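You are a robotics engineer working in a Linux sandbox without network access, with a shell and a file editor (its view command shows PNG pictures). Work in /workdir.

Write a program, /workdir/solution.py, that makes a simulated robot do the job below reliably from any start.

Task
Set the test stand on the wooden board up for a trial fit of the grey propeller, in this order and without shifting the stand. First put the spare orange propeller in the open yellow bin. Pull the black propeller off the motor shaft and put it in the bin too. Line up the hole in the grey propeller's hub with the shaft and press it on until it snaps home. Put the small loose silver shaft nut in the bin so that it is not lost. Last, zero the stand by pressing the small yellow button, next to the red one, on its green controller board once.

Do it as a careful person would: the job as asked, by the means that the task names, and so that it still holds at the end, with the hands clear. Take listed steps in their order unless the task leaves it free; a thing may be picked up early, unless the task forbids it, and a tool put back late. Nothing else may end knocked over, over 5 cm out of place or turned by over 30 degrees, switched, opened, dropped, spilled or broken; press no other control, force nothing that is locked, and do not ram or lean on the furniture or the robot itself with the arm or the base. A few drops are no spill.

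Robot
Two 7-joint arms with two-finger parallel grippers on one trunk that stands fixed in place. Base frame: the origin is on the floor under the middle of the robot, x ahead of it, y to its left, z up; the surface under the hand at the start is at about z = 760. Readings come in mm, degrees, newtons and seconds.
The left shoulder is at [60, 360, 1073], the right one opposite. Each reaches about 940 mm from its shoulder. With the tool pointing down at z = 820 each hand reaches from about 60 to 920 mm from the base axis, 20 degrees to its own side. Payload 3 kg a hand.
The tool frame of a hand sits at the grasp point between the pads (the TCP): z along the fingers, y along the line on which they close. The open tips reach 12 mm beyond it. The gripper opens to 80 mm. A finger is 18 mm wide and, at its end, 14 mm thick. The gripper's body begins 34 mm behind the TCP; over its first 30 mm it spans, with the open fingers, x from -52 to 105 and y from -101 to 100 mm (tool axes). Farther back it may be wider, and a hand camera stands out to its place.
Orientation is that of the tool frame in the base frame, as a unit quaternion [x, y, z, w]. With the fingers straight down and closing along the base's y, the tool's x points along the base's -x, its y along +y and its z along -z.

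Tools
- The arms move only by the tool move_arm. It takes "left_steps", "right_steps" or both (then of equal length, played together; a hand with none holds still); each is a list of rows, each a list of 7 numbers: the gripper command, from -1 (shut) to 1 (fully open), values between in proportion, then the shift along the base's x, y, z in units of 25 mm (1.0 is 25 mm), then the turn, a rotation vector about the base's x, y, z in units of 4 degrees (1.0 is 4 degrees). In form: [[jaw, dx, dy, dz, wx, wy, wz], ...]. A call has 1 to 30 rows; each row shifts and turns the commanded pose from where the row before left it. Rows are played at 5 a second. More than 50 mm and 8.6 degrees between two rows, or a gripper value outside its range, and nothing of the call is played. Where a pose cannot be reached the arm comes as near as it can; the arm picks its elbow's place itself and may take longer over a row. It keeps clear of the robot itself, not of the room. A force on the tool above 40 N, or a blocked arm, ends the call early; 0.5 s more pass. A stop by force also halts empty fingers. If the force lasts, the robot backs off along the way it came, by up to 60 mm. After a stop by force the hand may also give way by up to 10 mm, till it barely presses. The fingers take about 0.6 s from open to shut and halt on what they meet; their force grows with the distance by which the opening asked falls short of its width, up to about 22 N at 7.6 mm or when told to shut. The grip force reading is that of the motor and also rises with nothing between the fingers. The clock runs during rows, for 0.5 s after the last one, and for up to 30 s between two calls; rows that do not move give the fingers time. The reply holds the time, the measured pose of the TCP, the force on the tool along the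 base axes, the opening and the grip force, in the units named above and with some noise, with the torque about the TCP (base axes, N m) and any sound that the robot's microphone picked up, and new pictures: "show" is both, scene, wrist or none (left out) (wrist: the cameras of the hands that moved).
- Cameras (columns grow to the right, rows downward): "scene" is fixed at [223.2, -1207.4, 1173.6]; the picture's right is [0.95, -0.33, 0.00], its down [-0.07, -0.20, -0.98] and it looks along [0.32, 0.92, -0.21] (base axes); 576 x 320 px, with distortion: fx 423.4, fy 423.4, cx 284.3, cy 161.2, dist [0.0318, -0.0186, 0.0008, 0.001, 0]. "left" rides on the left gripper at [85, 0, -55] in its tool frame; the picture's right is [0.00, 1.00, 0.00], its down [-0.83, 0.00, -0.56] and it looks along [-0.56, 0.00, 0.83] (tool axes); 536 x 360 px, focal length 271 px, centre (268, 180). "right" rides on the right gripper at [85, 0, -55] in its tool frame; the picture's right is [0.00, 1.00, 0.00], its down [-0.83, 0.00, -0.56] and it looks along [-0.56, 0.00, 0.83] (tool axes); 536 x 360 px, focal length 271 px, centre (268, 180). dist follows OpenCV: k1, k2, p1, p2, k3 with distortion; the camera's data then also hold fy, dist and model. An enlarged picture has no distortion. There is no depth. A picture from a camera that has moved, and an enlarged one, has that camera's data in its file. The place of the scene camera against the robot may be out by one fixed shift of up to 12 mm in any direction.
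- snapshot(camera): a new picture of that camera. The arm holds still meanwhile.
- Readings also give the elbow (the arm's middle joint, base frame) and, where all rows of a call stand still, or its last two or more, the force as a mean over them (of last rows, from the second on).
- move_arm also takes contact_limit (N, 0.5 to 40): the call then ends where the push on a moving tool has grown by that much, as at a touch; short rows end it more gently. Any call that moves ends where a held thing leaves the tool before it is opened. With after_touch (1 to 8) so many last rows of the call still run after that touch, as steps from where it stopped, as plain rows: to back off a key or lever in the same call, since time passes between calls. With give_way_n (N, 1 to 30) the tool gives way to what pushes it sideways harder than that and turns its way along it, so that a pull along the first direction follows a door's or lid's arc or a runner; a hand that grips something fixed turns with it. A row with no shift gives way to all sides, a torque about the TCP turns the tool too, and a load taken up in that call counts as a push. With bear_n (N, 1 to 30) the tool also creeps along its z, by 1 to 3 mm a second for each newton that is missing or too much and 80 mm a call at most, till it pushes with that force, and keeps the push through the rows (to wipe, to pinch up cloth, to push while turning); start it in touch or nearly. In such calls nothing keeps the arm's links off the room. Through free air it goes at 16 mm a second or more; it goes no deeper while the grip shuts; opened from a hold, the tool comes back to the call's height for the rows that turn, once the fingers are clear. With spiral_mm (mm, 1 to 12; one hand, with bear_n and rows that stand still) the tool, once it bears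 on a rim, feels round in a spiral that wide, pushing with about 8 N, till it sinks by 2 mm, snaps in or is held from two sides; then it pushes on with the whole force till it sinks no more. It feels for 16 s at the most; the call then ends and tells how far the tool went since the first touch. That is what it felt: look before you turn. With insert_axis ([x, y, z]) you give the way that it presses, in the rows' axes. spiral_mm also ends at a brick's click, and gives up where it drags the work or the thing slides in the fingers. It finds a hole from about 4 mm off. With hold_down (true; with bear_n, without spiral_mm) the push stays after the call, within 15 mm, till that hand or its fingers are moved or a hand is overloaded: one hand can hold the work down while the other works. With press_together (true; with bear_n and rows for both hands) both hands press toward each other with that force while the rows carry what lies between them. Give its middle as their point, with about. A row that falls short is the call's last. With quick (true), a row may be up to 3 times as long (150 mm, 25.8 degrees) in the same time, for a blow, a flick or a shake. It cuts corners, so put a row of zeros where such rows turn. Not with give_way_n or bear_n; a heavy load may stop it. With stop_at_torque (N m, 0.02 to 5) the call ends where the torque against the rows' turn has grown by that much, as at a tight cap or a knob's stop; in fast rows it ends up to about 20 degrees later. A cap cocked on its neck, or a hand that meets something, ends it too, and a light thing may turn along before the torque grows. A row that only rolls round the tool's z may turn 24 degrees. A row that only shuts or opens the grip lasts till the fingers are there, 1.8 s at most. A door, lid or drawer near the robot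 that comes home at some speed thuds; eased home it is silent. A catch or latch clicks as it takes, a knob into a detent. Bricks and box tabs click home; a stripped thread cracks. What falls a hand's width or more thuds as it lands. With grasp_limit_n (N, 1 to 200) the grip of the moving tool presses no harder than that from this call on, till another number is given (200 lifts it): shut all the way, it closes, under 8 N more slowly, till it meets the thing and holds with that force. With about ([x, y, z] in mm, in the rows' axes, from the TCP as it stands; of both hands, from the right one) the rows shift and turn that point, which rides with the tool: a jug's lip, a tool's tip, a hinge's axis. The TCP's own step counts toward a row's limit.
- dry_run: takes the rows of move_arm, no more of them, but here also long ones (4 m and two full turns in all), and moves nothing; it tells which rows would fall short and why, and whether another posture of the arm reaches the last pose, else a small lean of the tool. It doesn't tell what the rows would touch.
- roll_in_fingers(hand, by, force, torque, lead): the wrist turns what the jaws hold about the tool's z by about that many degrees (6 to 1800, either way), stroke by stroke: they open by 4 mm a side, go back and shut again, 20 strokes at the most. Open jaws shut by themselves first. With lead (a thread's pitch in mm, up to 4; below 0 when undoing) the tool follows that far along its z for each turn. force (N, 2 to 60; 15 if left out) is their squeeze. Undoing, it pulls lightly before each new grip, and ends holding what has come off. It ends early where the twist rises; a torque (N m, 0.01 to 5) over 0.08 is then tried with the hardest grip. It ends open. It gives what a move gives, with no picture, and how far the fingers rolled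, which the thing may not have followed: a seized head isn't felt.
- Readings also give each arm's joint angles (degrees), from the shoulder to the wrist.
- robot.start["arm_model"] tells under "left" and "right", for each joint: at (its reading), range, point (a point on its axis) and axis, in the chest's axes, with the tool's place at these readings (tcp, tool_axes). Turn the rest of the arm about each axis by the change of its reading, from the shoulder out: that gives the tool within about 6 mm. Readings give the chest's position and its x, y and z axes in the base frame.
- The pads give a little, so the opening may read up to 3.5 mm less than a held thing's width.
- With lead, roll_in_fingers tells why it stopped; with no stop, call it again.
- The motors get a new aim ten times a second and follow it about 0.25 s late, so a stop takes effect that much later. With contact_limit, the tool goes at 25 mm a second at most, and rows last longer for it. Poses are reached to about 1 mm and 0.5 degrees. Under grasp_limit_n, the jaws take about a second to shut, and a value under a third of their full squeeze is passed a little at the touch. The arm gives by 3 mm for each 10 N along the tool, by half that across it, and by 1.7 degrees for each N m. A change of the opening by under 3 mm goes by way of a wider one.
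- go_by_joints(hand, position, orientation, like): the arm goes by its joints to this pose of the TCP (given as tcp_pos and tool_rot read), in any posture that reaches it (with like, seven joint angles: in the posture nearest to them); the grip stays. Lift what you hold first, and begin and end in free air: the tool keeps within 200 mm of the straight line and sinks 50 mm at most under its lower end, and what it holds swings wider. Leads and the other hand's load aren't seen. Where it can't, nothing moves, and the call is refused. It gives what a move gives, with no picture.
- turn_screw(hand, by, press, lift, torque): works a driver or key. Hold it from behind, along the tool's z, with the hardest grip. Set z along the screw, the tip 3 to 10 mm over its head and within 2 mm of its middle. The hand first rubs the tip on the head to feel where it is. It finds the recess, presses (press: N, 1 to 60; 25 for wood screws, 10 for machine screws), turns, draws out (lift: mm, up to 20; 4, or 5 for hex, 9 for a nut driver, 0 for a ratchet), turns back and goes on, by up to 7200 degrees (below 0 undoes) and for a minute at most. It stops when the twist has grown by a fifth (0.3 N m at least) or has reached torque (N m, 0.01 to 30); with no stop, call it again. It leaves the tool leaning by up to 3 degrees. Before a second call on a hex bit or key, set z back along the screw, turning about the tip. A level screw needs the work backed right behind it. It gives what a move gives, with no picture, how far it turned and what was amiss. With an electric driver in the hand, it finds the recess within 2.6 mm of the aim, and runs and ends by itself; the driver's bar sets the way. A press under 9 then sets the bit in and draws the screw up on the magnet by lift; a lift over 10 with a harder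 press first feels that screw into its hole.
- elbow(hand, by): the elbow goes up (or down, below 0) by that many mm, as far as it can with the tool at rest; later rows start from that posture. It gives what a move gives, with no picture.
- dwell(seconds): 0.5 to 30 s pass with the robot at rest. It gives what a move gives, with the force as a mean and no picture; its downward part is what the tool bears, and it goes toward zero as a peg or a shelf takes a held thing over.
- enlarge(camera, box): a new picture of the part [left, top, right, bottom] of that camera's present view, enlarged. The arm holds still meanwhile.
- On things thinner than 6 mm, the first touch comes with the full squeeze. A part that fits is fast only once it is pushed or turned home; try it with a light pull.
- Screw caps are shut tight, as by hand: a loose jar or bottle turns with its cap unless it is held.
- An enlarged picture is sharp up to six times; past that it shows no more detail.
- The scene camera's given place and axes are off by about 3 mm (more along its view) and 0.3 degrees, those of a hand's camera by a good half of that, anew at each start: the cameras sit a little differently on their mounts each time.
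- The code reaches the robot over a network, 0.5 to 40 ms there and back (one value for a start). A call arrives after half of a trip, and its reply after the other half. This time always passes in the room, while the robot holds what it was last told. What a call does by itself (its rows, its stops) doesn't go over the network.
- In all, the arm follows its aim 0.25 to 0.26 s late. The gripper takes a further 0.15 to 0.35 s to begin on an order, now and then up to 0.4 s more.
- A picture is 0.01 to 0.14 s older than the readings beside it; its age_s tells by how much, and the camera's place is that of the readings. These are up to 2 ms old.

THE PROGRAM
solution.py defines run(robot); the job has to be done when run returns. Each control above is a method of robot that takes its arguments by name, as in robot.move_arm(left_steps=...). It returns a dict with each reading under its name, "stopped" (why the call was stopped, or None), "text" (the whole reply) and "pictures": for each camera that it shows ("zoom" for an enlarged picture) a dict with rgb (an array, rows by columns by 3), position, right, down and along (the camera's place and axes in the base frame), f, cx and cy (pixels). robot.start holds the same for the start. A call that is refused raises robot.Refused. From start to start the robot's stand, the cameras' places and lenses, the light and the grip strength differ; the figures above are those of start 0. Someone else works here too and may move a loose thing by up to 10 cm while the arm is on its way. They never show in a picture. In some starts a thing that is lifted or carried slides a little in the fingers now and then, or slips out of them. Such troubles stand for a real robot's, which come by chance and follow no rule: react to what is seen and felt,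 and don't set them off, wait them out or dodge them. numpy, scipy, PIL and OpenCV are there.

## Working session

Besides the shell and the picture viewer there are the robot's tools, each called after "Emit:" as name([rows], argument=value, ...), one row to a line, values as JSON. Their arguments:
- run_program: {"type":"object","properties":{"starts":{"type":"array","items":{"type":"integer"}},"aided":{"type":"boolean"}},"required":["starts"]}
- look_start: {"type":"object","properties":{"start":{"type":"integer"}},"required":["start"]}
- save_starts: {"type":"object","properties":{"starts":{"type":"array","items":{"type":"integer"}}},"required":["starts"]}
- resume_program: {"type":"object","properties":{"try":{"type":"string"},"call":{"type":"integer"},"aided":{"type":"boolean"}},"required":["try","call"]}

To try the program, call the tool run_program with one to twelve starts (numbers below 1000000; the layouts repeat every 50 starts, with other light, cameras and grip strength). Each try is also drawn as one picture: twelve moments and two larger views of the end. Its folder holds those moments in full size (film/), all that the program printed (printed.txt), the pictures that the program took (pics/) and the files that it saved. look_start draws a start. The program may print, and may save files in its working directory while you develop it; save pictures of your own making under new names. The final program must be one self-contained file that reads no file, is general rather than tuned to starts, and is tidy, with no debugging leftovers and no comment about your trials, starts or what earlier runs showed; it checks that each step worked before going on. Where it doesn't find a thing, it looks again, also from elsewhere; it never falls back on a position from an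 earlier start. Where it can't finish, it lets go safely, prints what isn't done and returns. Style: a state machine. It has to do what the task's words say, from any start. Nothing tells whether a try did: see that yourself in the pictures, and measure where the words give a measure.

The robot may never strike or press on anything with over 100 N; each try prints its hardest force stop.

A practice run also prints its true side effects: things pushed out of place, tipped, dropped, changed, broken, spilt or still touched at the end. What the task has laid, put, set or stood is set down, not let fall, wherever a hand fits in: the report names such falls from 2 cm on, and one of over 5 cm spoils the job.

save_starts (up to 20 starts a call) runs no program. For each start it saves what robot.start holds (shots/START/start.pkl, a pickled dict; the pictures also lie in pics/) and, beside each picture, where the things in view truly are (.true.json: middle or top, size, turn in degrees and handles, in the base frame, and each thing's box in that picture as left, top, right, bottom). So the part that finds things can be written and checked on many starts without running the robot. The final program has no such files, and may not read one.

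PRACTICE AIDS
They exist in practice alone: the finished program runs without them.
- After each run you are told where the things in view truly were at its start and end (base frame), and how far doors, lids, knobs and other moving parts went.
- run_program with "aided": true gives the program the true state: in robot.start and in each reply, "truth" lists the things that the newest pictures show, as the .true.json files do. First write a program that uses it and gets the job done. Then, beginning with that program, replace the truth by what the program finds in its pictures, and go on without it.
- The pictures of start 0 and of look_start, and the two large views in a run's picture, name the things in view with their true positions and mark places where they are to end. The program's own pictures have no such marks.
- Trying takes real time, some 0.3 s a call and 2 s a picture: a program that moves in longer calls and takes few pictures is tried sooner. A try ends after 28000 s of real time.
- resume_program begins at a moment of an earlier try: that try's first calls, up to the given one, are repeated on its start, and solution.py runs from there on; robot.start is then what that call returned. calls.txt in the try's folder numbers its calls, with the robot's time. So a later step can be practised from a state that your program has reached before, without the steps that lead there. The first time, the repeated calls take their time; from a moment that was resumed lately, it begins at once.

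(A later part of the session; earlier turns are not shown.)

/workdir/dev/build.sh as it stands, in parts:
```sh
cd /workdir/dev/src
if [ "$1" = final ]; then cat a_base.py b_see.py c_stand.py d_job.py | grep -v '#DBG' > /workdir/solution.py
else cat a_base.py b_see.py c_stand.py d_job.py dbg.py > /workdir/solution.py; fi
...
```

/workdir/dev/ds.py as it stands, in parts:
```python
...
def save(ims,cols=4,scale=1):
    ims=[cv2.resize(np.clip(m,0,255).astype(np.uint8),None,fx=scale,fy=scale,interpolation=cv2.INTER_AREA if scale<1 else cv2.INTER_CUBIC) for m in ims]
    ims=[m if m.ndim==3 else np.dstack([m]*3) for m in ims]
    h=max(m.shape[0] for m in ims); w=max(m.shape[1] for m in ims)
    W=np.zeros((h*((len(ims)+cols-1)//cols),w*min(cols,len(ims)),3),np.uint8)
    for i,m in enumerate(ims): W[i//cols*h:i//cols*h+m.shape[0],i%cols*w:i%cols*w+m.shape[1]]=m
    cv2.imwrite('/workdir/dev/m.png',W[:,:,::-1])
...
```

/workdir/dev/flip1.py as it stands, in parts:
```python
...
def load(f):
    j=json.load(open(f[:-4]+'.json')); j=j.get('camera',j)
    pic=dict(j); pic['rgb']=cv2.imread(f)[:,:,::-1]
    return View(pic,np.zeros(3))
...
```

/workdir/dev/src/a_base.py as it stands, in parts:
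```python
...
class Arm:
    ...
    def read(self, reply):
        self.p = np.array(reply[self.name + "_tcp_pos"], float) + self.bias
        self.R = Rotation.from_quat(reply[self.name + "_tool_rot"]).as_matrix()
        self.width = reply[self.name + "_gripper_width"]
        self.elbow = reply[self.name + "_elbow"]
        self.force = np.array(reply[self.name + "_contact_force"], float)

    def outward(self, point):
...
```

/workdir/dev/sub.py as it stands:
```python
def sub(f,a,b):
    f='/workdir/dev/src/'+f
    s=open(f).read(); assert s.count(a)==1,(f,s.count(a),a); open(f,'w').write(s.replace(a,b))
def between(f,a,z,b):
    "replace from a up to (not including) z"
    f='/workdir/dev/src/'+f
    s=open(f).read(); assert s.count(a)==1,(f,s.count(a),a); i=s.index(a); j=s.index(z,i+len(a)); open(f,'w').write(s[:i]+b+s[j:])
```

Emit:
run_program(starts=[116,109,111,114,107,126], aided=true)

```text
start 116: the program ran to its end; ended at 366 s after 228 calls; force stops 0; side effects: orange propeller was let fall 4 cm into its place; picture: runs/063_start116/film.png
truly, at the start (base frame, mm): orange propeller middle [550.0, -270.0, 765.0], turned -90.0 degrees; parts bin middle [550.0, 180.0, 822.0], turned -90.0 degrees; motor bell middle [827.0, -113.0, 874.0], turned to 0.0 degrees (shut 0.0, open 360.0); black propeller middle [811.0, -97.0, 874.0], turned -134.0 degrees; spinner nut middle [643.0, -170.0, 765.0], turned -90.0 degrees; pliers middle [785.0, 217.0, 768.0], turned -8.0 degrees; plug adapter middle [781.0, 347.0, 764.0], turned -75.0 degrees; marker pen middle [460.0, -450.0, 769.0], turned -90.0 degrees; grey propeller middle [580.0, -50.0, 765.0], turned 0.0 degrees
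truly, at the end (base frame, mm): parts bin middle [550.0, 180.0, 822.0], turned -90.0 degrees; motor bell middle [827.0, -113.0, 874.0], turned to 0.5 degrees (shut 0.0, open 360.0); spinner nut middle [643.0, -170.0, 765.0], turned -90.0 degrees; marker pen middle [460.0, -450.0, 769.0], turned -90.0 degrees; 4 mm hex key middle [730.0, -465.0, 762.0], turned -70.0 degrees; solder reel middle [755.0, 635.0, 779.0], turned -90.0 degrees; small battery middle [785.0, -580.0, 778.0], turned 178.0 degrees
truly, parts that move: motor bell turns from 0 (shut) to 360 (open) degrees: 0 at the start, -0.2 to 0.5 on the way, 0.5 at the end; zero button slides from 0 (shut) to 1 (open) mm: -0 at the start, -0 to -0 on the way, -0 at the end
look 1 [579. -50. 766.] 0 roll 0
look 2 [527. -74. 766.] 174 roll 180
look 3 [526. -75. 766.] 3 roll 0
All steps are done.

start 109: the program ran to its end; ended at 360 s after 218 calls; force stops 0; side effects: none; picture: runs/063_start109/film.png
truly, at the start (base frame, mm): orange propeller middle [450.0, -220.0, 765.0], turned -90.0 degrees; parts bin middle [450.0, 230.0, 822.0], turned -90.0 degrees; motor bell middle [727.0, -63.0, 874.0], turned to 0.0 degrees (shut 0.0, open 360.0); black propeller middle [711.0, -47.0, 874.0], turned -134.0 degrees; spinner nut middle [543.0, -120.0, 765.0], turned -90.0 degrees; pliers middle [685.0, 267.0, 768.0], turned -8.0 degrees; big battery middle [730.0, -180.0, 781.0], turned 148.0 degrees; 4 mm hex key middle [630.0, -415.0, 762.0], turned -70.0 degrees; plug adapter middle [681.0, 396.0, 764.0], turned -75.0 degrees
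truly, at the end (base frame, mm): parts bin middle [446.0, 228.0, 822.0], turned -90.0 degrees; motor bell middle [727.0, -63.0, 874.0], turned to 10.3 degrees (shut 0.0, open 360.0); marker pen middle [360.0, -400.0, 769.0], turned -90.0 degrees; 4 mm hex key middle [630.0, -415.0, 762.0], turned -70.0 degrees; small battery middle [685.0, -530.0, 778.0], turned 178.0 degrees; cell key middle [669.0, -662.0, 783.0], slid to -0.0 (shut 0.0, open 2.0); cell checker middle [682.0, -661.0, 773.0], turned -82.0 degrees; plug adapter middle [681.0, 396.0, 764.0], turned -75.0 degrees; battery lead middle [778.0, -556.0, 774.0]; battery lead middle [779.0, -549.0, 774.0]
truly, parts that move: motor bell turns from 0 (shut) to 360 (open) degrees: 0 at the start, -0.1 to 10.3 on the way, 10.3 at the end; cell key slides from 0 (shut) to 2 (open) mm: -0 at the start, -0 to -0 on the way, -0 at the end
hand_over: the orange propeller slipped out of the fingers
look 1 [479.   1. 766.] 0 roll 0
look 2 [426.  -8. 766.] 3 roll 0
All steps are done.

start 111: the program ran to its end; ended at 345 s after 215 calls; force stops 0; side effects: none; picture: runs/063_start111/film.png
truly, at the start (base frame, mm): orange propeller middle [550.0, -220.0, 765.0], turned -90.0 degrees; parts bin middle [550.0, 230.0, 822.0], turned -90.0 degrees; motor bell middle [827.0, -63.0, 874.0], turned to 0.0 degrees (shut 0.0, open 360.0); black propeller middle [811.0, -47.0, 874.0], turned -134.0 degrees; spinner nut middle [643.0, -120.0, 765.0], turned -90.0 degrees; grey propeller middle [580.0, 0.0, 765.0], turned 0.0 degrees; marker pen middle [460.0, -400.0, 769.0], turned -90.0 degrees; pliers middle [785.0, 267.0, 768.0], turned -8.0 degrees
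truly, at the end (base frame, mm): parts bin middle [546.0, 228.0, 822.0], turned -90.0 degrees; motor bell middle [828.0, -63.0, 874.0], turned to 8.0 degrees (shut 0.0, open 360.0); spinner nut middle [643.0, -120.0, 765.0], turned -90.0 degrees; marker pen middle [460.0, -400.0, 769.0], turned -90.0 degrees; 4 mm hex key middle [730.0, -415.0, 762.0], turned -70.0 degrees; small battery middle [785.0, -530.0, 778.0], turned 178.0 degrees; cell key middle [769.0, -662.0, 783.0], slid to -0.0 (shut 0.0, open 2.0)
truly, parts that move: motor bell turns from 0 (shut) to 360 (open) degrees: 0 at the start, -0.6 to 8 on the way, 8 at the end; cell key slides from 0 (shut) to 2 (open) mm: -0 at the start, -0 to -0 on the way, -0 at the end; zero button slides from 0 (shut) to 1 (open) mm: -0 at the start, -0 to -0 on the way, -0 at the end
look 1 [578.  -0. 766.] 0 roll 0
look 2 [530. -31. 766.] 0 roll 180
look 3 [530. -27. 766.] 0 roll 0
All steps are done.

start 114: the program ran to its end; ended at 405 s after 248 calls; force stops 0; side effects: orange propeller was let fall 4 cm into its place; picture: runs/063_start114/film.png
truly, at the start (base frame, mm): orange propeller middle [500.0, -270.0, 765.0], turned -90.0 degrees; parts bin middle [500.0, 180.0, 822.0], turned -90.0 degrees; motor bell middle [777.0, -113.0, 874.0], turned to 0.0 degrees (shut 0.0, open 360.0); black propeller middle [761.0, -97.0, 874.0], turned -134.0 degrees; spinner nut middle [593.0, -170.0, 765.0], turned -90.0 degrees; pliers middle [735.0, 217.0, 768.0], turned -8.0 degrees; grey propeller middle [530.0, -50.0, 765.0], turned 0.0 degrees; plug adapter middle [731.0, 347.0, 764.0], turned -75.0 degrees
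truly, at the end (base frame, mm): parts bin middle [500.0, 180.0, 822.0], turned -90.0 degrees; motor bell middle [777.0, -113.0, 874.0], turned to 20.2 degrees (shut 0.0, open 360.0); spinner nut middle [593.0, -170.0, 765.0], turned -90.0 degrees; marker pen middle [410.0, -450.0, 769.0], turned -90.0 degrees; 4 mm hex key middle [680.0, -465.0, 762.0], turned -70.0 degrees; solder reel middle [705.0, 635.0, 779.0], turned -90.0 degrees; small battery middle [735.0, -580.0, 778.0], turned 178.0 degrees; cell key middle [719.0, -712.0, 783.0], slid to -0.0 (shut 0.0, open 2.0); cell checker middle [732.0, -710.0, 773.0], turned -82.0 degrees
truly, parts that move: motor bell turns from 0 (shut) to 360 (open) degrees: 0 at the start, -0.4 to 20.2 on the way, 20.2 at the end; cell key slides from 0 (shut) to 2 (open) mm: -0 at the start, -0 to -0 on the way, -0 at the end
look 1 [530. -52. 766.] 0 roll 0
look 2 [480. -86. 766.] 178 roll 180
look 3 [479. -63. 766.] 176 roll 180
look 4 [481. -95. 766.] 178 roll 0
All steps are done.

start 107: the program ran to its end; ended at 374 s after 225 calls; force stops 0; side effects: none; picture: runs/063_start107/film.png
truly, at the start (base frame, mm): orange propeller middle [500.0, -220.0, 765.0], turned -90.0 degrees; parts bin middle [500.0, 230.0, 822.0], turned -90.0 degrees; motor bell middle [777.0, -63.0, 874.0], turned to 0.0 degrees (shut 0.0, open 360.0); black propeller middle [761.0, -47.0, 874.0], turned -134.0 degrees; spinner nut middle [593.0, -120.0, 765.0], turned -90.0 degrees; pliers middle [735.0, 267.0, 768.0], turned -8.0 degrees; plug adapter middle [731.0, 396.0, 764.0], turned -75.0 degrees; grey propeller middle [530.0, 0.0, 765.0], turned 0.0 degrees
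truly, at the end (base frame, mm): parts bin middle [498.0, 230.0, 822.0], turned -90.0 degrees; motor bell middle [777.0, -63.0, 874.0], turned to 1.5 degrees (shut 0.0, open 360.0); black propeller middle [487.0, 232.0, 769.0], turned 160.0 degrees; spinner nut middle [593.0, -120.0, 765.0], turned -90.0 degrees; marker pen middle [410.0, -400.0, 769.0], turned -90.0 degrees; 4 mm hex key middle [680.0, -415.0, 762.0], turned -70.0 degrees; small battery middle [735.0, -530.0, 778.0], turned 178.0 degrees; cell key middle [719.0, -662.0, 783.0], slid to -0.0 (shut 0.0, open 2.0); cell checker middle [732.0, -661.0, 773.0], turned -82.0 degrees
truly, parts that move: motor bell turns from 0 (shut) to 360 (open) degrees: 0 at the start, -0.3 to 2.1 on the way, 1.5 at the end; cell key slides from 0 (shut) to 2 (open) mm: -0 at the start, -0 to -0 on the way, -0 at the end
look 1 [530.  -1. 766.] 0 roll 0
look 2 [476. -25. 766.] 174 roll 180
look 3 [479. -32. 766.] 6 roll 0
All steps are done.

start 126: the program ran to its end; ended at 389 s after 231 calls; force stops 0; side effects: none; picture: runs/063_start126/film.png
truly, at the start (base frame, mm): orange propeller middle [500.0, -270.0, 765.0], turned -90.0 degrees; parts bin middle [500.0, 180.0, 822.0], turned -90.0 degrees; motor bell middle [777.0, -113.0, 874.0], turned to 0.0 degrees (shut 0.0, open 360.0); black propeller middle [761.0, -97.0, 874.0], turned -134.0 degrees; spinner nut middle [593.0, -170.0, 765.0], turned -90.0 degrees; pliers middle [735.0, 217.0, 768.0], turned -8.0 degrees; plug adapter middle [731.0, 346.0, 764.0], turned -75.0 degrees; grey propeller middle [530.0, -50.0, 765.0], turned 0.0 degrees; sleeved power module middle [874.0, -38.0, 773.0], turned 161.0 degrees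; motor wire middle [880.0, -72.0, 796.0]; motor wire middle [880.0, -68.0, 792.0]; module plug middle [833.0, -81.0, 773.0], turned 106.0 degrees; motor wire middle [883.0, -76.0, 796.0]; module lead middle [857.0, -71.0, 774.0]; taped harness middle [881.0, -90.0, 794.0]; silicone soldering mat middle [944.0, 210.0, 761.0], turned -93.0 degrees
truly, at the end (base frame, mm): parts bin middle [495.0, 178.0, 822.0], turned -90.0 degrees; motor bell middle [777.0, -113.0, 874.0], turned to 6.0 degrees (shut 0.0, open 360.0); spinner nut middle [593.0, -170.0, 765.0], turned -90.0 degrees; marker pen middle [410.0, -450.0, 769.0], turned -90.0 degrees; 4 mm hex key middle [680.0, -465.0, 762.0], turned -70.0 degrees; solder reel middle [705.0, 635.0, 779.0], turned -90.0 degrees; small battery middle [735.0, -580.0, 778.0], turned 178.0 degrees; cell key middle [719.0, -712.0, 783.0], slid to -0.0 (shut 0.0, open 2.0); cell checker middle [732.0, -711.0, 773.0], turned -82.0 degrees
truly, parts that move: motor bell turns from 0 (shut) to 360 (open) degrees: 0 at the start, -0.5 to 6 on the way, 6 at the end; cell key slides from 0 (shut) to 2 (open) mm: -0 at the start, -0 to -0 on the way, -0 at the end
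look 1 [529. -51. 766.] 0 roll 0
look 2 [477. -74. 766.] 2 roll 180
hand_over: the grey propeller slipped out of the fingers
look 3 [ 536. -223.  766.] 13 roll 70
look 4 [ 531. -208.  766.] 14 roll 0
All steps are done.
```

```bash
cd /workdir; for d in runs/063_*; do echo $d; grep -E "turned|elbow lifted|grey propeller taken" $d/log.txt | sed 's/array//; s/  */ /g; s/believed.*//' | cut -c1-130;  grep -A2 "turned" $d/log.txt | grep -v TRUE | grep "^[0-9]" | head -0; done; grep -B3 -A3 "propeller turned" runs/063_start114/log.txt | cut -c1-150 | sed 's/  */ /g' | grep -v TRUE | head -14
```

```text
runs/063_start107
 TRUE grey propeller taken (([-74.9, 1.4, 49.1]), [483.0, -70.0, 862.0], 49.0, 62, [850.0, 873.0]) 
 TRUE grey propeller turned (([-74.4, 0.5, 49.5]), [481.0, -30.0, 796.0], 1.0, 155, [758.0, 834.0]) 
 TRUE grey propeller taken (([-73.1, 0.7, 52.1]), [483.0, -70.0, 859.0], 47.0, 119, [849.0, 870.0]) 
 TRUE grey propeller turned (([-73.1, -1.5, 51.8]), [484.0, -34.0, 797.0], 0.0, 25, [761.0, 832.0]) 
runs/063_start109
 TRUE grey propeller taken (([-74. , 2. , 48.9]), [433.0, -68.0, 862.0], 49.0, 62, [851.0, 873.0]) 
 TRUE grey propeller turned (([-73.4, 0.8, 48.4]), [434.0, -26.0, 802.0], 0.0, 155, [765.0, 840.0]) 
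runs/063_start111
 TRUE grey propeller taken (([-75. , 1.2, 50.4]), [534.0, -69.0, 861.0], 49.0, 62, [849.0, 873.0]) 
 TRUE grey propeller turned (([-75.1, 0.6, 50.4]), [537.0, -29.0, 796.0], 1.0, 155, [758.0, 834.0]) 
 TRUE grey propeller taken (([-75.4, 1.1, 50.9]), [535.0, -69.0, 860.0], 47.0, 119, [849.0, 871.0]) 
 TRUE grey propeller turned (([-75. , -1.1, 50.7]), [536.0, -32.0, 797.0], 1.0, 25, [761.0, 832.0]) 
runs/063_start114
 TRUE grey propeller taken (([-73.1, 1.8, 51.4]), [484.0, -120.0, 860.0], 49.0, 62, [849.0, 871.0]) 
 TRUE grey propeller turned (([-72.8, 0.9, 51.8]), [485.0, -84.0, 794.0], 0.0, 154, [755.0, 833.0]) 
 TRUE grey propeller taken (([-74.2, -0.2, 50.6]), [485.0, -121.0, 859.0], 47.0, 119, [848.0, 870.0]) 
 TRUE grey propeller turned (([-73.7, -1.4, 51.1]), [485.0, -84.0, 796.0], 0.0, 25, [760.0, 832.0]) 
 TRUE grey propeller taken (([-72.9, -0.6, 49.9]), [485.0, -122.0, 859.0], 47.0, 119, [848.0, 871.0]) 
 TRUE grey propeller turned (([-72.9, -1.5, 50.4]), [485.0, -83.0, 798.0], 0.0, 25, [763.0, 833.0]) 
runs/063_start116
 TRUE grey propeller taken (([-74. , 1.4, 49.4]), [534.0, -120.0, 861.0], 49.0, 62, [850.0, 873.0]) 
 TRUE grey propeller turned (([-74.6, 0.3, 48.9]), [534.0, -79.0, 796.0], 1.0, 154, [757.0, 834.0]) 
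 TRUE grey propeller taken (([-74.8, -0.5, 48.5]), [535.0, -121.0, 861.0], 47.0, 118, [850.0, 872.0]) 
 TRUE grey propeller turned (([-74.4, -1.1, 48.8]), [534.0, -80.0, 797.0], 0.0, 24, [762.0, 832.0]) 
runs/063_start126
 TRUE grey propeller taken (([-75.3, 2.4, 49.2]), [484.0, -120.0, 863.0], 48.0, 62, [849.0, 876.0]) 
 TRUE grey propeller turned (([-75. , 0.4, 49.3]), [484.0, -81.0, 796.0], 2.0, 155, [758.0, 833.0]) 
elbow lifted [355.4, 389.0, 1214.9]
>>>> turn_over
220 right 26 [400.2 -79.8 875. ] F [-0.7 0.1 -0.8] w 0.8 J [ 3 29 55 130 -63 86 74] 
222 right 11 [401. -79.9 824.1] F [0.5 0.2 0.5] w 0.8 J [ 7 36 49 128 -68 86 78] {'contact_limit': 6}
224 right 4 [401. -80. 824.1] F [-0.1 -0.1 -0.3] w 70.2 J [ 7 36 49 128 -68 86 78] {'grasp_limit_n': 200}
226 right 8 [351.2 -80.2 824.4] F [ 0.7 -0.1 0.2] w 70.2 J [ 8 35 52 133 -65 86 83] 
>>>> fetch_propeller
--
>>>> turn_over
278 right 26 [399.7 -79.2 873.2] F [ 0. -0.4 -0.9] w 1.0 J [ 2 30 55 129 -63 87 74] 
281 right 11 [400.2 -78.8 824.7] F [0.5 0.1 0. ] w 1.0 J [ 6 38 50 128 -68 87 78] {'contact_limit': 6}
283 right 4 [400.2 -78.8 824.8] F [-0.2 0.6 1. ] w 69.8 J [ 6 37 50 128 -68 87 78] {'grasp_limit_n': 200}
285 right 8 [349.5 -80. 824.7] F [ 0.2 -1. 0.6] w 69.8 J [ 8 35 53 132 -64 86 82] 
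>>>> fetch_propeller
--
```

```bash
cd /workdir; python3 - <<'E'
exec(open('/workdir/dev/sub.py').read())
sub('a_base.py','''"_contact_force"], float)
''','''"_contact_force"], float)  #DBG
''')
E
bash dev/build.sh final; awk 'length>120' solution.py; grep -n "note(\|inhand(\|DBG\|truth\|open(" solution.py; cp solution.py dev/final_064.py
```

```text
1566 /workdir/solution.py
```

Emit:
run_program(starts=[131,132,133,134,135,136,137,138,139,140,141,142])

```text
start 131: the program ran to its end; ended at 289 s after 167 calls; force stops 0; side effects: black propeller was let fall 4 cm into its place; picture: runs/064_start131/film.png
truly, at the start (base frame, mm): orange propeller middle [500.0, -220.0, 765.0], turned -90.0 degrees; parts bin middle [500.0, 230.0, 822.0], turned -90.0 degrees; motor bell middle [777.0, -63.0, 874.0], turned to 0.0 degrees (shut 0.0, open 360.0); black propeller middle [761.0, -47.0, 874.0], turned -134.0 degrees; spinner nut middle [593.0, -120.0, 765.0], turned -90.0 degrees; marker pen middle [410.0, -400.0, 769.0], turned -90.0 degrees; 4 mm hex key middle [680.0, -415.0, 762.0], turned -70.0 degrees; grey propeller middle [530.0, 0.0, 765.0], turned 0.0 degrees; big battery middle [780.0, -180.0, 781.0], turned 148.0 degrees; pliers middle [735.0, 267.0, 768.0], turned -8.0 degrees
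truly, at the end (base frame, mm): orange propeller middle [518.0, 218.0, 769.0], turned 28.0 degrees; parts bin middle [500.0, 230.0, 822.0], turned -90.0 degrees; motor bell middle [777.0, -63.0, 874.0], turned to -0.3 degrees (shut 0.0, open 360.0); black propeller middle [490.0, 237.0, 769.0], turned 161.0 degrees; spinner nut middle [500.0, 291.0, 769.0], turned 178.0 degrees; zero button middle [860.0, -183.0, 785.0], slid to -0.0 (shut 0.0, open 1.0); marker pen middle [410.0, -400.0, 769.0], turned -90.0 degrees; 4 mm hex key middle [680.0, -415.0, 762.0], turned -70.0 degrees; small battery middle [735.0, -530.0, 778.0], turned 178.0 degrees; cell key middle [719.0, -662.0, 783.0], slid to -0.0 (shut 0.0, open 2.0); cell checker middle [732.0, -660.0, 773.0], turned -82.0 degrees; plug adapter middle [731.0, 397.0, 764.0], turned -75.0 degrees
truly, parts that move: motor bell turns from 0 (shut) to 360 (open) degrees: 0 at the start, -0.5 to 0 on the way, -0.3 at the end; cell key slides from 0 (shut) to 2 (open) mm: -0 at the start, -0 to -0 on the way, -0 at the end; zero button slides from 0 (shut) to 1 (open) mm: -0 at the start, -0 to -0 on the way, -0 at the end; record button slides from 0 (shut) to 1 (open) mm: -0 at the start, -0 to -0 on the way, -0 at the end
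All steps are done.

start 132: the program ran to its end; ended at 329 s after 184 calls; force stops 0; side effects: none; picture: runs/064_start132/film.png
truly, at the start (base frame, mm): orange propeller middle [400.0, -220.0, 765.0], turned -90.0 degrees; parts bin middle [400.0, 230.0, 822.0], turned -90.0 degrees; motor bell middle [677.0, -63.0, 874.0], turned to 0.0 degrees (shut 0.0, open 360.0); black propeller middle [661.0, -47.0, 874.0], turned -134.0 degrees; spinner nut middle [493.0, -120.0, 765.0], turned -90.0 degrees; 4 mm hex key middle [580.0, -415.0, 762.0], turned -70.0 degrees; big battery middle [680.0, -180.0, 781.0], turned 148.0 degrees; logger's USB plug middle [707.0, -399.0, 764.0], turned 96.0 degrees; marker pen middle [310.0, -400.0, 769.0], turned -90.0 degrees; small battery middle [635.0, -530.0, 778.0], turned 178.0 degrees; pliers middle [635.0, 267.0, 768.0], turned -8.0 degrees; battery lead middle [787.0, -245.0, 774.0]; battery lead middle [787.0, -238.0, 774.0]; motor wire middle [780.0, -22.0, 796.0]; motor wire middle [780.0, -18.0, 792.0]; motor wire middle [783.0, -26.0, 796.0]
truly, at the end (base frame, mm): orange propeller middle [422.0, 235.0, 769.0], turned 29.0 degrees; parts bin middle [397.0, 228.0, 822.0], turned -90.0 degrees; motor bell middle [677.0, -63.0, 874.0], turned to 11.5 degrees (shut 0.0, open 360.0); black propeller middle [381.0, 241.0, 769.0], turned 166.0 degrees; spinner nut middle [396.0, 290.0, 769.0], turned -180.0 degrees; zero button middle [760.0, -183.0, 785.0], slid to -0.0 (shut 0.0, open 1.0); small battery middle [635.0, -530.0, 778.0], turned 178.0 degrees; 4 mm hex key middle [580.0, -415.0, 762.0], turned -70.0 degrees; cell key middle [619.0, -662.0, 783.0], slid to -0.0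 (shut 0.0, open 2.0); marker pen middle [310.0, -400.0, 769.0], turned -90.0 degrees; cell checker middle [632.0, -660.0, 773.0], turned -82.0 degrees; plug adapter middle [631.0, 397.0, 764.0], turned -75.0 degrees; battery lead middle [728.0, -556.0, 774.0]; battery lead middle [729.0, -549.0, 774.0]; small battery's balance plug middle [746.0, -506.0, 769.0], turned -80.0 degrees; logger's USB plug middle [707.0, -399.0, 764.0], turned 96.0 degrees
truly, parts that move: motor bell turns from 0 (shut) to 360 (open) degrees: 0 at the start, -0.7 to 11.5 on the way, 11.5 at the end; cell key slides from 0 (shut) to 2 (open) mm: -0 at the start, -0 to -0 on the way, -0 at the end; zero button slides from 0 (shut) to 1 (open) mm: -0 at the start, -0 to -0 on the way, -0 at the end; record button slides from 0 (shut) to 1 (open) mm: -0 at the start, -0 to -0 on the way, -0 at the end
All steps are done.

start 133: the program ran to its end; ended at 331 s after 190 calls; force stops 0; side effects: none; picture: runs/064_start133/film.png
truly, at the start (base frame, mm): orange propeller middle [550.0, -220.0, 765.0], turned -90.0 degrees; parts bin middle [550.0, 230.0, 822.0], turned -90.0 degrees; motor bell middle [827.0, -63.0, 874.0], turned to 0.0 degrees (shut 0.0, open 360.0); black propeller middle [811.0, -47.0, 874.0], turned -134.0 degrees; spinner nut middle [643.0, -120.0, 765.0], turned -90.0 degrees
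truly, at the end (base frame, mm): orange propeller middle [586.0, 234.0, 769.0], turned 41.0 degrees; parts bin middle [550.0, 230.0, 822.0], turned -90.0 degrees; motor bell middle [827.0, -63.0, 874.0], turned to 1.3 degrees (shut 0.0, open 360.0); black propeller middle [539.0, 253.0, 769.0], turned -112.0 degrees; spinner nut middle [541.0, 291.0, 769.0], turned 3.0 degrees; zero button middle [910.0, -183.0, 785.0], slid to -0.0 (shut 0.0, open 1.0); marker pen middle [460.0, -400.0, 769.0], turned -90.0 degrees; 4 mm hex key middle [730.0, -415.0, 762.0], turned -70.0 degrees; small battery middle [785.0, -530.0, 778.0], turned 178.0 degrees; solder reel middle [755.0, 685.0, 779.0], turned -90.0 degrees; cell key middle [769.0, -662.0, 783.0], slid to -0.0 (shut 0.0, open 2.0)
truly, parts that move: motor bell turns from 0 (shut) to 360 (open) degrees: 0 at the start, -0.6 to 1.3 on the way, 1.3 at the end; cell key slides from 0 (shut) to 2 (open) mm: -0 at the start, -0 to -0 on the way, -0 at the end; zero button slides from 0 (shut) to 1 (open) mm: -0 at the start, -0 to -0 on the way, -0 at the end; record button slides from 0 (shut) to 1 (open) mm: -0 at the start, -0 to -0 on the way, -0 at the end
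hand_over: the orange propeller slipped out of the fingers
lay_in_bin: the orange propeller slipped out of the fingers
All steps are done.

start 134: the program ran to its end; ended at 297 s after 173 calls; force stops 0; side effects: none; picture: runs/064_start134/film.png
truly, at the start (base frame, mm): orange propeller middle [500.0, -220.0, 765.0], turned -90.0 degrees; parts bin middle [500.0, 230.0, 822.0], turned -90.0 degrees; motor bell middle [777.0, -63.0, 874.0], turned to 0.0 degrees (shut 0.0, open 360.0); black propeller middle [761.0, -47.0, 874.0], turned -134.0 degrees; spinner nut middle [593.0, -120.0, 765.0], turned -90.0 degrees; grey propeller middle [530.0, 0.0, 765.0], turned 0.0 degrees; pliers middle [735.0, 267.0, 768.0], turned -8.0 degrees
truly, at the end (base frame, mm): orange propeller middle [525.0, 227.0, 769.0], turned 28.0 degrees; parts bin middle [498.0, 229.0, 822.0], turned -90.0 degrees; motor bell middle [777.0, -63.0, 874.0], turned to -0.6 degrees (shut 0.0, open 360.0); black propeller middle [489.0, 232.0, 769.0], turned 163.0 degrees; spinner nut middle [500.0, 291.0, 769.0], turned -177.0 degrees; zero button middle [860.0, -184.0, 785.0], slid to -0.0 (shut 0.0, open 1.0); marker pen middle [410.0, -400.0, 769.0], turned -90.0 degrees; 4 mm hex key middle [680.0, -415.0, 762.0], turned -70.0 degrees; small battery middle [735.0, -530.0, 778.0], turned 178.0 degrees; cell key middle [719.0, -662.0, 783.0], slid to -0.0 (shut 0.0, open 2.0); cell checker middle [732.0, -660.0, 773.0], turned -82.0 degrees; small screw middle [733.0, -441.0, 762.0], turned -70.0 degrees; plug adapter middle [731.0, 397.0, 764.0], turned -75.0 degrees; small screw middle [758.0, -463.0, 762.0], turned 40.0 degrees
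truly, parts that move: motor bell turns from 0 (shut) to 360 (open) degrees: 0 at the start, -0.6 to 0 on the way, -0.6 at the end; cell key slides from 0 (shut) to 2 (open) mm: -0 at the start, -0 to -0 on the way, -0 at the end; zero button slides from 0 (shut) to 1 (open) mm: -0 at the start, -0 to -0 on the way, -0 at the end; record button slides from 0 (shut) to 1 (open) mm: -0 at the start, -0 to -0 on the way, -0 at the end
All steps are done.

start 135: the program ran to its end; ended at 330 s after 180 calls; force stops 0; side effects: none; picture: runs/064_start135/film.png
truly, at the start (base frame, mm): orange propeller middle [500.0, -220.0, 765.0], turned -90.0 degrees; parts bin middle [500.0, 230.0, 822.0], turned -90.0 degrees; motor bell middle [777.0, -63.0, 874.0], turned to 0.0 degrees (shut 0.0, open 360.0); black propeller middle [761.0, -47.0, 874.0], turned -134.0 degrees; spinner nut middle [593.0, -120.0, 765.0], turned -90.0 degrees; grey propeller middle [530.0, 0.0, 765.0], turned 0.0 degrees
truly, at the end (base frame, mm): orange propeller middle [516.0, 232.0, 769.0], turned 21.0 degrees; parts bin middle [501.0, 231.0, 822.0], turned -90.0 degrees; motor bell middle [777.0, -63.0, 874.0], turned to 0.4 degrees (shut 0.0, open 360.0); black propeller middle [489.0, 237.0, 769.0], turned 162.0 degrees; spinner nut middle [500.0, 290.0, 769.0], turned -180.0 degrees; zero button middle [860.0, -183.0, 785.0], slid to -0.0 (shut 0.0, open 1.0); marker pen middle [410.0, -400.0, 769.0], turned -90.0 degrees; 4 mm hex key middle [680.0, -415.0, 762.0], turned -70.0 degrees; small battery middle [735.0, -530.0, 778.0], turned 178.0 degrees; cell key middle [719.0, -662.0, 783.0], slid to -0.0 (shut 0.0, open 2.0); cell checker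 middle [732.0, -661.0, 773.0], turned -82.0 degrees; plug adapter middle [731.0, 396.0, 764.0], turned -75.0 degrees
truly, parts that move: motor bell turns from 0 (shut) to 360 (open) degrees: 0 at the start, -0.5 to 0.5 on the way, 0.4 at the end; cell key slides from 0 (shut) to 2 (open) mm: -0 at the start, -0 to -0 on the way, -0 at the end; zero button slides from 0 (shut) to 1 (open) mm: -0 at the start, -0 to -0 on the way, -0 at the end; record button slides from 0 (shut) to 1 (open) mm: -0 at the start, -0 to -0 on the way, -0 at the end
All steps are done.

start 136: the program ran to its end; ended at 294 s after 169 calls; force stops 0; side effects: none; picture: runs/064_start136/film.png
truly, at the start (base frame, mm): orange propeller middle [500.0, -220.0, 765.0], turned -90.0 degrees; parts bin middle [500.0, 230.0, 822.0], turned -90.0 degrees; motor bell middle [777.0, -63.0, 874.0], turned to 0.0 degrees (shut 0.0, open 360.0); black propeller middle [761.0, -47.0, 874.0], turned -134.0 degrees; spinner nut middle [593.0, -120.0, 765.0], turned -90.0 degrees; pliers middle [735.0, 267.0, 768.0], turned -8.0 degrees; big battery middle [780.0, -180.0, 781.0], turned 148.0 degrees; 4 mm hex key middle [680.0, -415.0, 762.0], turned -70.0 degrees; grey propeller middle [530.0, 0.0, 765.0], turned 0.0 degrees
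truly, at the end (base frame, mm): orange propeller middle [516.0, 224.0, 769.0], turned 27.0 degrees; parts bin middle [500.0, 230.0, 822.0], turned -90.0 degrees; black propeller middle [488.0, 246.0, 772.0], turned -175.0 degrees; spinner nut middle [503.0, 292.0, 769.0], turned 169.0 degrees; zero button middle [860.0, -183.0, 785.0], slid to -0.0 (shut 0.0, open 1.0); marker pen middle [410.0, -400.0, 769.0], turned -90.0 degrees; 4 mm hex key middle [680.0, -415.0, 762.0], turned -70.0 degrees; small battery middle [735.0, -530.0, 778.0], turned 178.0 degrees; cell key middle [719.0, -662.0, 783.0], slid to -0.0 (shut 0.0, open 2.0); solder reel middle [705.0, 685.0, 779.0], turned -90.0 degrees; cell checker middle [732.0, -661.0, 773.0], turned -82.0 degrees; plug adapter middle [731.0, 396.0, 764.0], turned -75.0 degrees; small screw middle [758.0, -463.0, 762.0], turned 40.0 degrees
truly, parts that move: motor bell turns from 0 (shut) to 360 (open) degrees: 0 at the start, -0.4 to 0 on the way, -0.4 at the end; cell key slides from 0 (shut) to 2 (open) mm: -0 at the start, -0 to -0 on the way, -0 at the end; zero button slides from 0 (shut) to 1 (open) mm: -0 at the start, -0 to -0 on the way, -0 at the end; record button slides from 0 (shut) to 1 (open) mm: -0 at the start, -0 to -0 on the way, -0 at the end
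All steps are done.

start 137: the program ran to its end; ended at 307 s after 178 calls; force stops 0; side effects: none; picture: runs/064_start137/film.png
truly, at the start (base frame, mm): orange propeller middle [500.0, -220.0, 765.0], turned -90.0 degrees; parts bin middle [500.0, 230.0, 822.0], turned -90.0 degrees; motor bell middle [777.0, -63.0, 874.0], turned to 0.0 degrees (shut 0.0, open 360.0); black propeller middle [761.0, -47.0, 874.0], turned -134.0 degrees; spinner nut middle [593.0, -120.0, 765.0], turned -90.0 degrees; marker pen middle [410.0, -400.0, 769.0], turned -90.0 degrees; 4 mm hex key middle [680.0, -415.0, 762.0], turned -70.0 degrees; big battery middle [780.0, -180.0, 781.0], turned 148.0 degrees; grey propeller middle [530.0, 0.0, 765.0], turned 0.0 degrees; pliers middle [735.0, 267.0, 768.0], turned -8.0 degrees
truly, at the end (base frame, mm): orange propeller middle [526.0, 223.0, 769.0], turned 39.0 degrees; parts bin middle [495.0, 228.0, 822.0], turned -90.0 degrees; motor bell middle [777.0, -63.0, 874.0], turned to 0.1 degrees (shut 0.0, open 360.0); black propeller middle [488.0, 239.0, 769.0], turned 162.0 degrees; spinner nut middle [494.0, 288.0, 769.0], turned -180.0 degrees; zero button middle [860.0, -183.0, 785.0], slid to -0.0 (shut 0.0, open 1.0); marker pen middle [410.0, -400.0, 769.0], turned -90.0 degrees; 4 mm hex key middle [680.0, -415.0, 762.0], turned -70.0 degrees; small battery middle [735.0, -530.0, 778.0], turned 178.0 degrees; cell key middle [719.0, -662.0, 783.0], slid to -0.0 (shut 0.0, open 2.0); cell checker middle [732.0, -661.0, 773.0], turned -82.0 degrees; plug adapter middle [731.0, 396.0, 764.0], turned -75.0 degrees
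truly, parts that move: motor bell turns from 0 (shut) to 360 (open) degrees: 0 at the start, -0.3 to 0.1 on the way, 0.1 at the end; cell key slides from 0 (shut) to 2 (open) mm: -0 at the start, -0 to -0 on the way, -0 at the end; zero button slides from 0 (shut) to 1 (open) mm: -0 at the start, -0 to -0 on the way, -0 at the end; record button slides from 0 (shut) to 1 (open) mm: -0 at the start, -0 to -0 on the way, -0 at the end
All steps are done.

start 138: the program ran to its end; ended at 298 s after 165 calls; force stops 0; side effects: none; picture: runs/064_start138/film.png
truly, at the start (base frame, mm): orange propeller middle [500.0, -220.0, 765.0], turned -90.0 degrees; parts bin middle [500.0, 230.0, 822.0], turned -90.0 degrees; motor bell middle [777.0, -63.0, 874.0], turned to 0.0 degrees (shut 0.0, open 360.0); black propeller middle [761.0, -47.0, 874.0], turned -134.0 degrees; spinner nut middle [593.0, -120.0, 765.0], turned -90.0 degrees; pliers middle [735.0, 267.0, 768.0], turned -8.0 degrees; plug adapter middle [731.0, 396.0, 764.0], turned -75.0 degrees; grey propeller middle [530.0, 0.0, 765.0], turned 0.0 degrees
truly, at the end (base frame, mm): orange propeller middle [520.0, 223.0, 769.0], turned 32.0 degrees; parts bin middle [497.0, 228.0, 822.0], turned -90.0 degrees; motor bell middle [777.0, -63.0, 874.0], turned to 1.0 degrees (shut 0.0, open 360.0); black propeller middle [483.0, 245.0, 769.0], turned -108.0 degrees; spinner nut middle [495.0, 287.0, 769.0], turned 180.0 degrees; zero button middle [860.0, -183.0, 785.0], slid to -0.0 (shut 0.0, open 1.0); marker pen middle [410.0, -400.0, 769.0], turned -90.0 degrees; 4 mm hex key middle [680.0, -415.0, 762.0], turned -70.0 degrees; small battery middle [735.0, -530.0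, 778.0], turned 178.0 degrees; cell key middle [719.0, -662.0, 783.0], slid to -0.0 (shut 0.0, open 2.0); solder reel middle [705.0, 685.0, 779.0], turned -90.0 degrees; cell checker middle [732.0, -661.0, 773.0], turned -82.0 degrees; plug adapter middle [731.0, 396.0, 764.0], turned -75.0 degrees
truly, parts that move: motor bell turns from 0 (shut) to 360 (open) degrees: 0 at the start, -0.7 to 1 on the way, 1 at the end; cell key slides from 0 (shut) to 2 (open) mm: -0 at the start, -0 to -0 on the way, -0 at the end; zero button slides from 0 (shut) to 1 (open) mm: -0 at the start, -0 to -0 on the way, -0 at the end; record button slides from 0 (shut) to 1 (open) mm: -0 at the start, -0 to -0 on the way, -0 at the end
All steps are done.

start 139: the program ran to its end; ended at 304 s after 172 calls; force stops 0; side effects: orange propeller was let fall 4 cm into its place; picture: runs/064_start139/film.png
truly, at the start (base frame, mm): orange propeller middle [550.0, -220.0, 765.0], turned -90.0 degrees; parts bin middle [550.0, 230.0, 822.0], turned -90.0 degrees; motor bell middle [827.0, -63.0, 874.0], turned to 0.0 degrees (shut 0.0, open 360.0); black propeller middle [811.0, -47.0, 874.0], turned -134.0 degrees; spinner nut middle [643.0, -120.0, 765.0], turned -90.0 degrees; marker pen middle [460.0, -400.0, 769.0], turned -90.0 degrees; grey propeller middle [580.0, 0.0, 765.0], turned 0.0 degrees; 4 mm hex key middle [730.0, -415.0, 762.0], turned -70.0 degrees
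truly, at the end (base frame, mm): orange propeller middle [580.0, 223.0, 769.0], turned 35.0 degrees; parts bin middle [550.0, 230.0, 822.0], turned -90.0 degrees; motor bell middle [827.0, -63.0, 874.0], turned to -0.3 degrees (shut 0.0, open 360.0); black propeller middle [541.0, 240.0, 769.0], turned 158.0 degrees; spinner nut middle [550.0, 292.0, 769.0], turned -180.0 degrees; zero button middle [910.0, -183.0, 785.0], slid to -0.0 (shut 0.0, open 1.0); marker pen middle [460.0, -400.0, 769.0], turned -90.0 degrees; 4 mm hex key middle [730.0, -415.0, 762.0], turned -70.0 degrees; small battery middle [785.0, -530.0, 778.0], turned 178.0 degrees; solder reel middle [755.0, 685.0, 779.0], turned -90.0 degrees; cell key middle [769.0, -662.0, 783.0], slid to -0.0 (shut 0.0, open 2.0)
truly, parts that move: motor bell turns from 0 (shut) to 360 (open) degrees: 0 at the start, -0.6 to 0 on the way, -0.3 at the end; cell key slides from 0 (shut) to 2 (open) mm: -0 at the start, -0 to -0 on the way, -0 at the end; zero button slides from 0 (shut) to 1 (open) mm: -0 at the start, -0 to -0 on the way, -0 at the end; record button slides from 0 (shut) to 1 (open) mm: -0 at the start, -0 to -0 on the way, -0 at the end
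All steps are done.

start 140: the program ran to its end; ended at 316 s after 181 calls; force stops 0; side effects: orange propeller was let fall 4 cm into its place; picture: runs/064_start140/film.png
truly, at the start (base frame, mm): orange propeller middle [550.0, -220.0, 765.0], turned -90.0 degrees; parts bin middle [550.0, 230.0, 822.0], turned -90.0 degrees; motor bell middle [827.0, -63.0, 874.0], turned to 0.0 degrees (shut 0.0, open 360.0); black propeller middle [811.0, -47.0, 874.0], turned -134.0 degrees; spinner nut middle [643.0, -120.0, 765.0], turned -90.0 degrees; marker pen middle [460.0, -400.0, 769.0], turned -90.0 degrees; grey propeller middle [580.0, 0.0, 765.0], turned 0.0 degrees; 4 mm hex key middle [730.0, -415.0, 762.0], turned -70.0 degrees
truly, at the end (base frame, mm): orange propeller middle [574.0, 221.0, 769.0], turned 37.0 degrees; parts bin middle [548.0, 229.0, 822.0], turned -90.0 degrees; motor bell middle [827.0, -63.0, 874.0], turned to 0.4 degrees (shut 0.0, open 360.0); black propeller middle [541.0, 232.0, 769.0], turned 155.0 degrees; spinner nut middle [548.0, 290.0, 769.0], turned -180.0 degrees; zero button middle [910.0, -183.0, 785.0], slid to -0.0 (shut 0.0, open 1.0); marker pen middle [460.0, -400.0, 769.0], turned -90.0 degrees; 4 mm hex key middle [730.0, -415.0, 762.0], turned -70.0 degrees; small battery middle [785.0, -530.0, 778.0], turned 178.0 degrees; cell key middle [769.0, -662.0, 783.0], slid to -0.0 (shut 0.0, open 2.0)
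truly, parts that move: motor bell turns from 0 (shut) to 360 (open) degrees: 0 at the start, -0.6 to 0.4 on the way, 0.4 at the end; cell key slides from 0 (shut) to 2 (open) mm: -0 at the start, -0 to -0 on the way, -0 at the end; zero button slides from 0 (shut) to 1 (open) mm: -0 at the start, -0 to -0 on the way, -0 at the end; record button slides from 0 (shut) to 1 (open) mm: -0 at the start, -0 to -0 on the way, -0 at the end
All steps are done.

start 141: the program ran to its end; ended at 337 s after 190 calls; force stops 0; side effects: none; picture: runs/064_start141/film.png
truly, at the start (base frame, mm): orange propeller middle [500.0, -220.0, 765.0], turned -90.0 degrees; parts bin middle [500.0, 230.0, 822.0], turned -90.0 degrees; motor bell middle [777.0, -63.0, 874.0], turned to 0.0 degrees (shut 0.0, open 360.0); black propeller middle [761.0, -47.0, 874.0], turned -134.0 degrees; spinner nut middle [593.0, -120.0, 765.0], turned -90.0 degrees; marker pen middle [410.0, -400.0, 769.0], turned -90.0 degrees; grey propeller middle [530.0, 0.0, 765.0], turned 0.0 degrees; 4 mm hex key middle [680.0, -415.0, 762.0], turned -70.0 degrees; pliers middle [735.0, 267.0, 768.0], turned -8.0 degrees
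truly, at the end (base frame, mm): orange propeller middle [526.0, 221.0, 769.0], turned 30.0 degrees; parts bin middle [500.0, 229.0, 822.0], turned -90.0 degrees; motor bell middle [777.0, -63.0, 874.0], turned to 10.1 degrees (shut 0.0, open 360.0); black propeller middle [490.0, 229.0, 769.0], turned 162.0 degrees; spinner nut middle [499.0, 289.0, 769.0], turned -179.0 degrees; zero button middle [860.0, -183.0, 785.0], slid to -0.0 (shut 0.0, open 1.0); marker pen middle [410.0, -400.0, 769.0], turned -90.0 degrees; 4 mm hex key middle [680.0, -415.0, 762.0], turned -70.0 degrees; small battery middle [735.0, -530.0, 778.0], turned 178.0 degrees; cell key middle [719.0, -662.0, 783.0], slid to -0.0 (shut 0.0, open 2.0); cell checker middle [732.0, -661.0, 773.0], turned -82.0 degrees; plug adapter middle [731.0, 396.0, 764.0], turned -75.0 degrees
truly, parts that move: motor bell turns from 0 (shut) to 360 (open) degrees: 0 at the start, -0.1 to 10.1 on the way, 10.1 at the end; cell key slides from 0 (shut) to 2 (open) mm: -0 at the start, -0 to -0 on the way, -0 at the end; zero button slides from 0 (shut) to 1 (open) mm: -0 at the start, -0 to -0 on the way, -0 at the end; record button slides from 0 (shut) to 1 (open) mm: -0 at the start, -0 to -0 on the way, -0 at the end
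All steps are done.

start 142: the program ran to its end; ended at 364 s after 215 calls; force stops 0; side effects: none; picture: runs/064_start142/film.png
truly, at the start (base frame, mm): orange propeller middle [400.0, -220.0, 765.0], turned -90.0 degrees; parts bin middle [400.0, 230.0, 822.0], turned -90.0 degrees; motor bell middle [677.0, -63.0, 874.0], turned to 0.0 degrees (shut 0.0, open 360.0); black propeller middle [661.0, -47.0, 874.0], turned -134.0 degrees; spinner nut middle [493.0, -120.0, 765.0], turned -90.0 degrees; big battery middle [680.0, -180.0, 781.0], turned 148.0 degrees; 4 mm hex key middle [580.0, -415.0, 762.0], turned -70.0 degrees
truly, at the end (base frame, mm): orange propeller middle [424.0, 225.0, 769.0], turned -150.0 degrees; parts bin middle [397.0, 229.0, 822.0], turned -90.0 degrees; motor bell middle [678.0, -63.0, 874.0], turned to -0.5 degrees (shut 0.0, open 360.0); black propeller middle [387.0, 231.0, 769.0], turned 163.0 degrees; spinner nut middle [394.0, 288.0, 769.0], turned -157.0 degrees; zero button middle [760.0, -183.0, 785.0], slid to -0.0 (shut 0.0, open 1.0); small battery middle [635.0, -530.0, 778.0], turned 178.0 degrees; 4 mm hex key middle [580.0, -415.0, 762.0], turned -70.0 degrees; cell key middle [619.0, -662.0, 783.0], slid to -0.0 (shut 0.0, open 2.0); solder reel middle [605.0, 685.0, 779.0], turned -90.0 degrees; marker pen middle [310.0, -400.0, 769.0], turned -90.0 degrees; cell checker middle [632.0, -661.0, 773.0], turned -82.0 degrees; battery lead middle [728.0, -556.0, 774.0]; battery lead middle [729.0, -549.0, 774.0]; small battery's balance plug middle [746.0, -506.0, 769.0], turned -80.0 degrees; logger's USB plug middle [707.0, -399.0, 764.0], turned 96.0 degrees
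truly, parts that move: motor bell turns from 0 (shut) to 360 (open) degrees: 0 at the start, -0.5 to 0 on the way, -0.5 at the end; cell key slides from 0 (shut) to 2 (open) mm: -0 at the start, -0 to -0 on the way, -0 at the end; zero button slides from 0 (shut) to 1 (open) mm: -0 at the start, -0 to -0 on the way, -0 at the end; record button slides from 0 (shut) to 1 (open) mm: -0 at the start, -0 to -0 on the way, -0 at the end
lay_in_bin: the orange propeller slipped out of the fingers
All steps are done.
```

```bash
cd /workdir; ls runs/064_start142/film | tr '\n' ' '; python3 - <<'E'
import glob,json,numpy as np
from PIL import Image,ImageDraw
W=Image.new('RGB',(6*214,2*144)); d=ImageDraw.Draw(W)
for i,r in enumerate(sorted(glob.glob('runs/064_*'))):
    fs=[f for f in sorted(glob.glob(r+'/pics/*_zoom.png')) if abs(json.load(open(f[:-4]+'.json'))['along'][2])<0.5]
    W.paste(Image.open(fs[-1]).convert('RGB').resize((214,144),Image.LANCZOS),((i%6)*214,(i//6)*144)); d.text(((i%6)*214+3,(i//6)*144+3),r[-3:],fill=(0,255,0))
W.save('dev/m1.png')
Image.open('runs/064_start142/film.png').crop((0,595,1280,1000)).save('dev/m2.png')
E
```

```text
00_0s.png 01_20s.png 02_44s.png 03_65s.png 04_88s.png 05_109s.png 06_142s.png 07_176s.png 08_207s.png 09_249s.png 10_311s.png 11_364s.png 
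```

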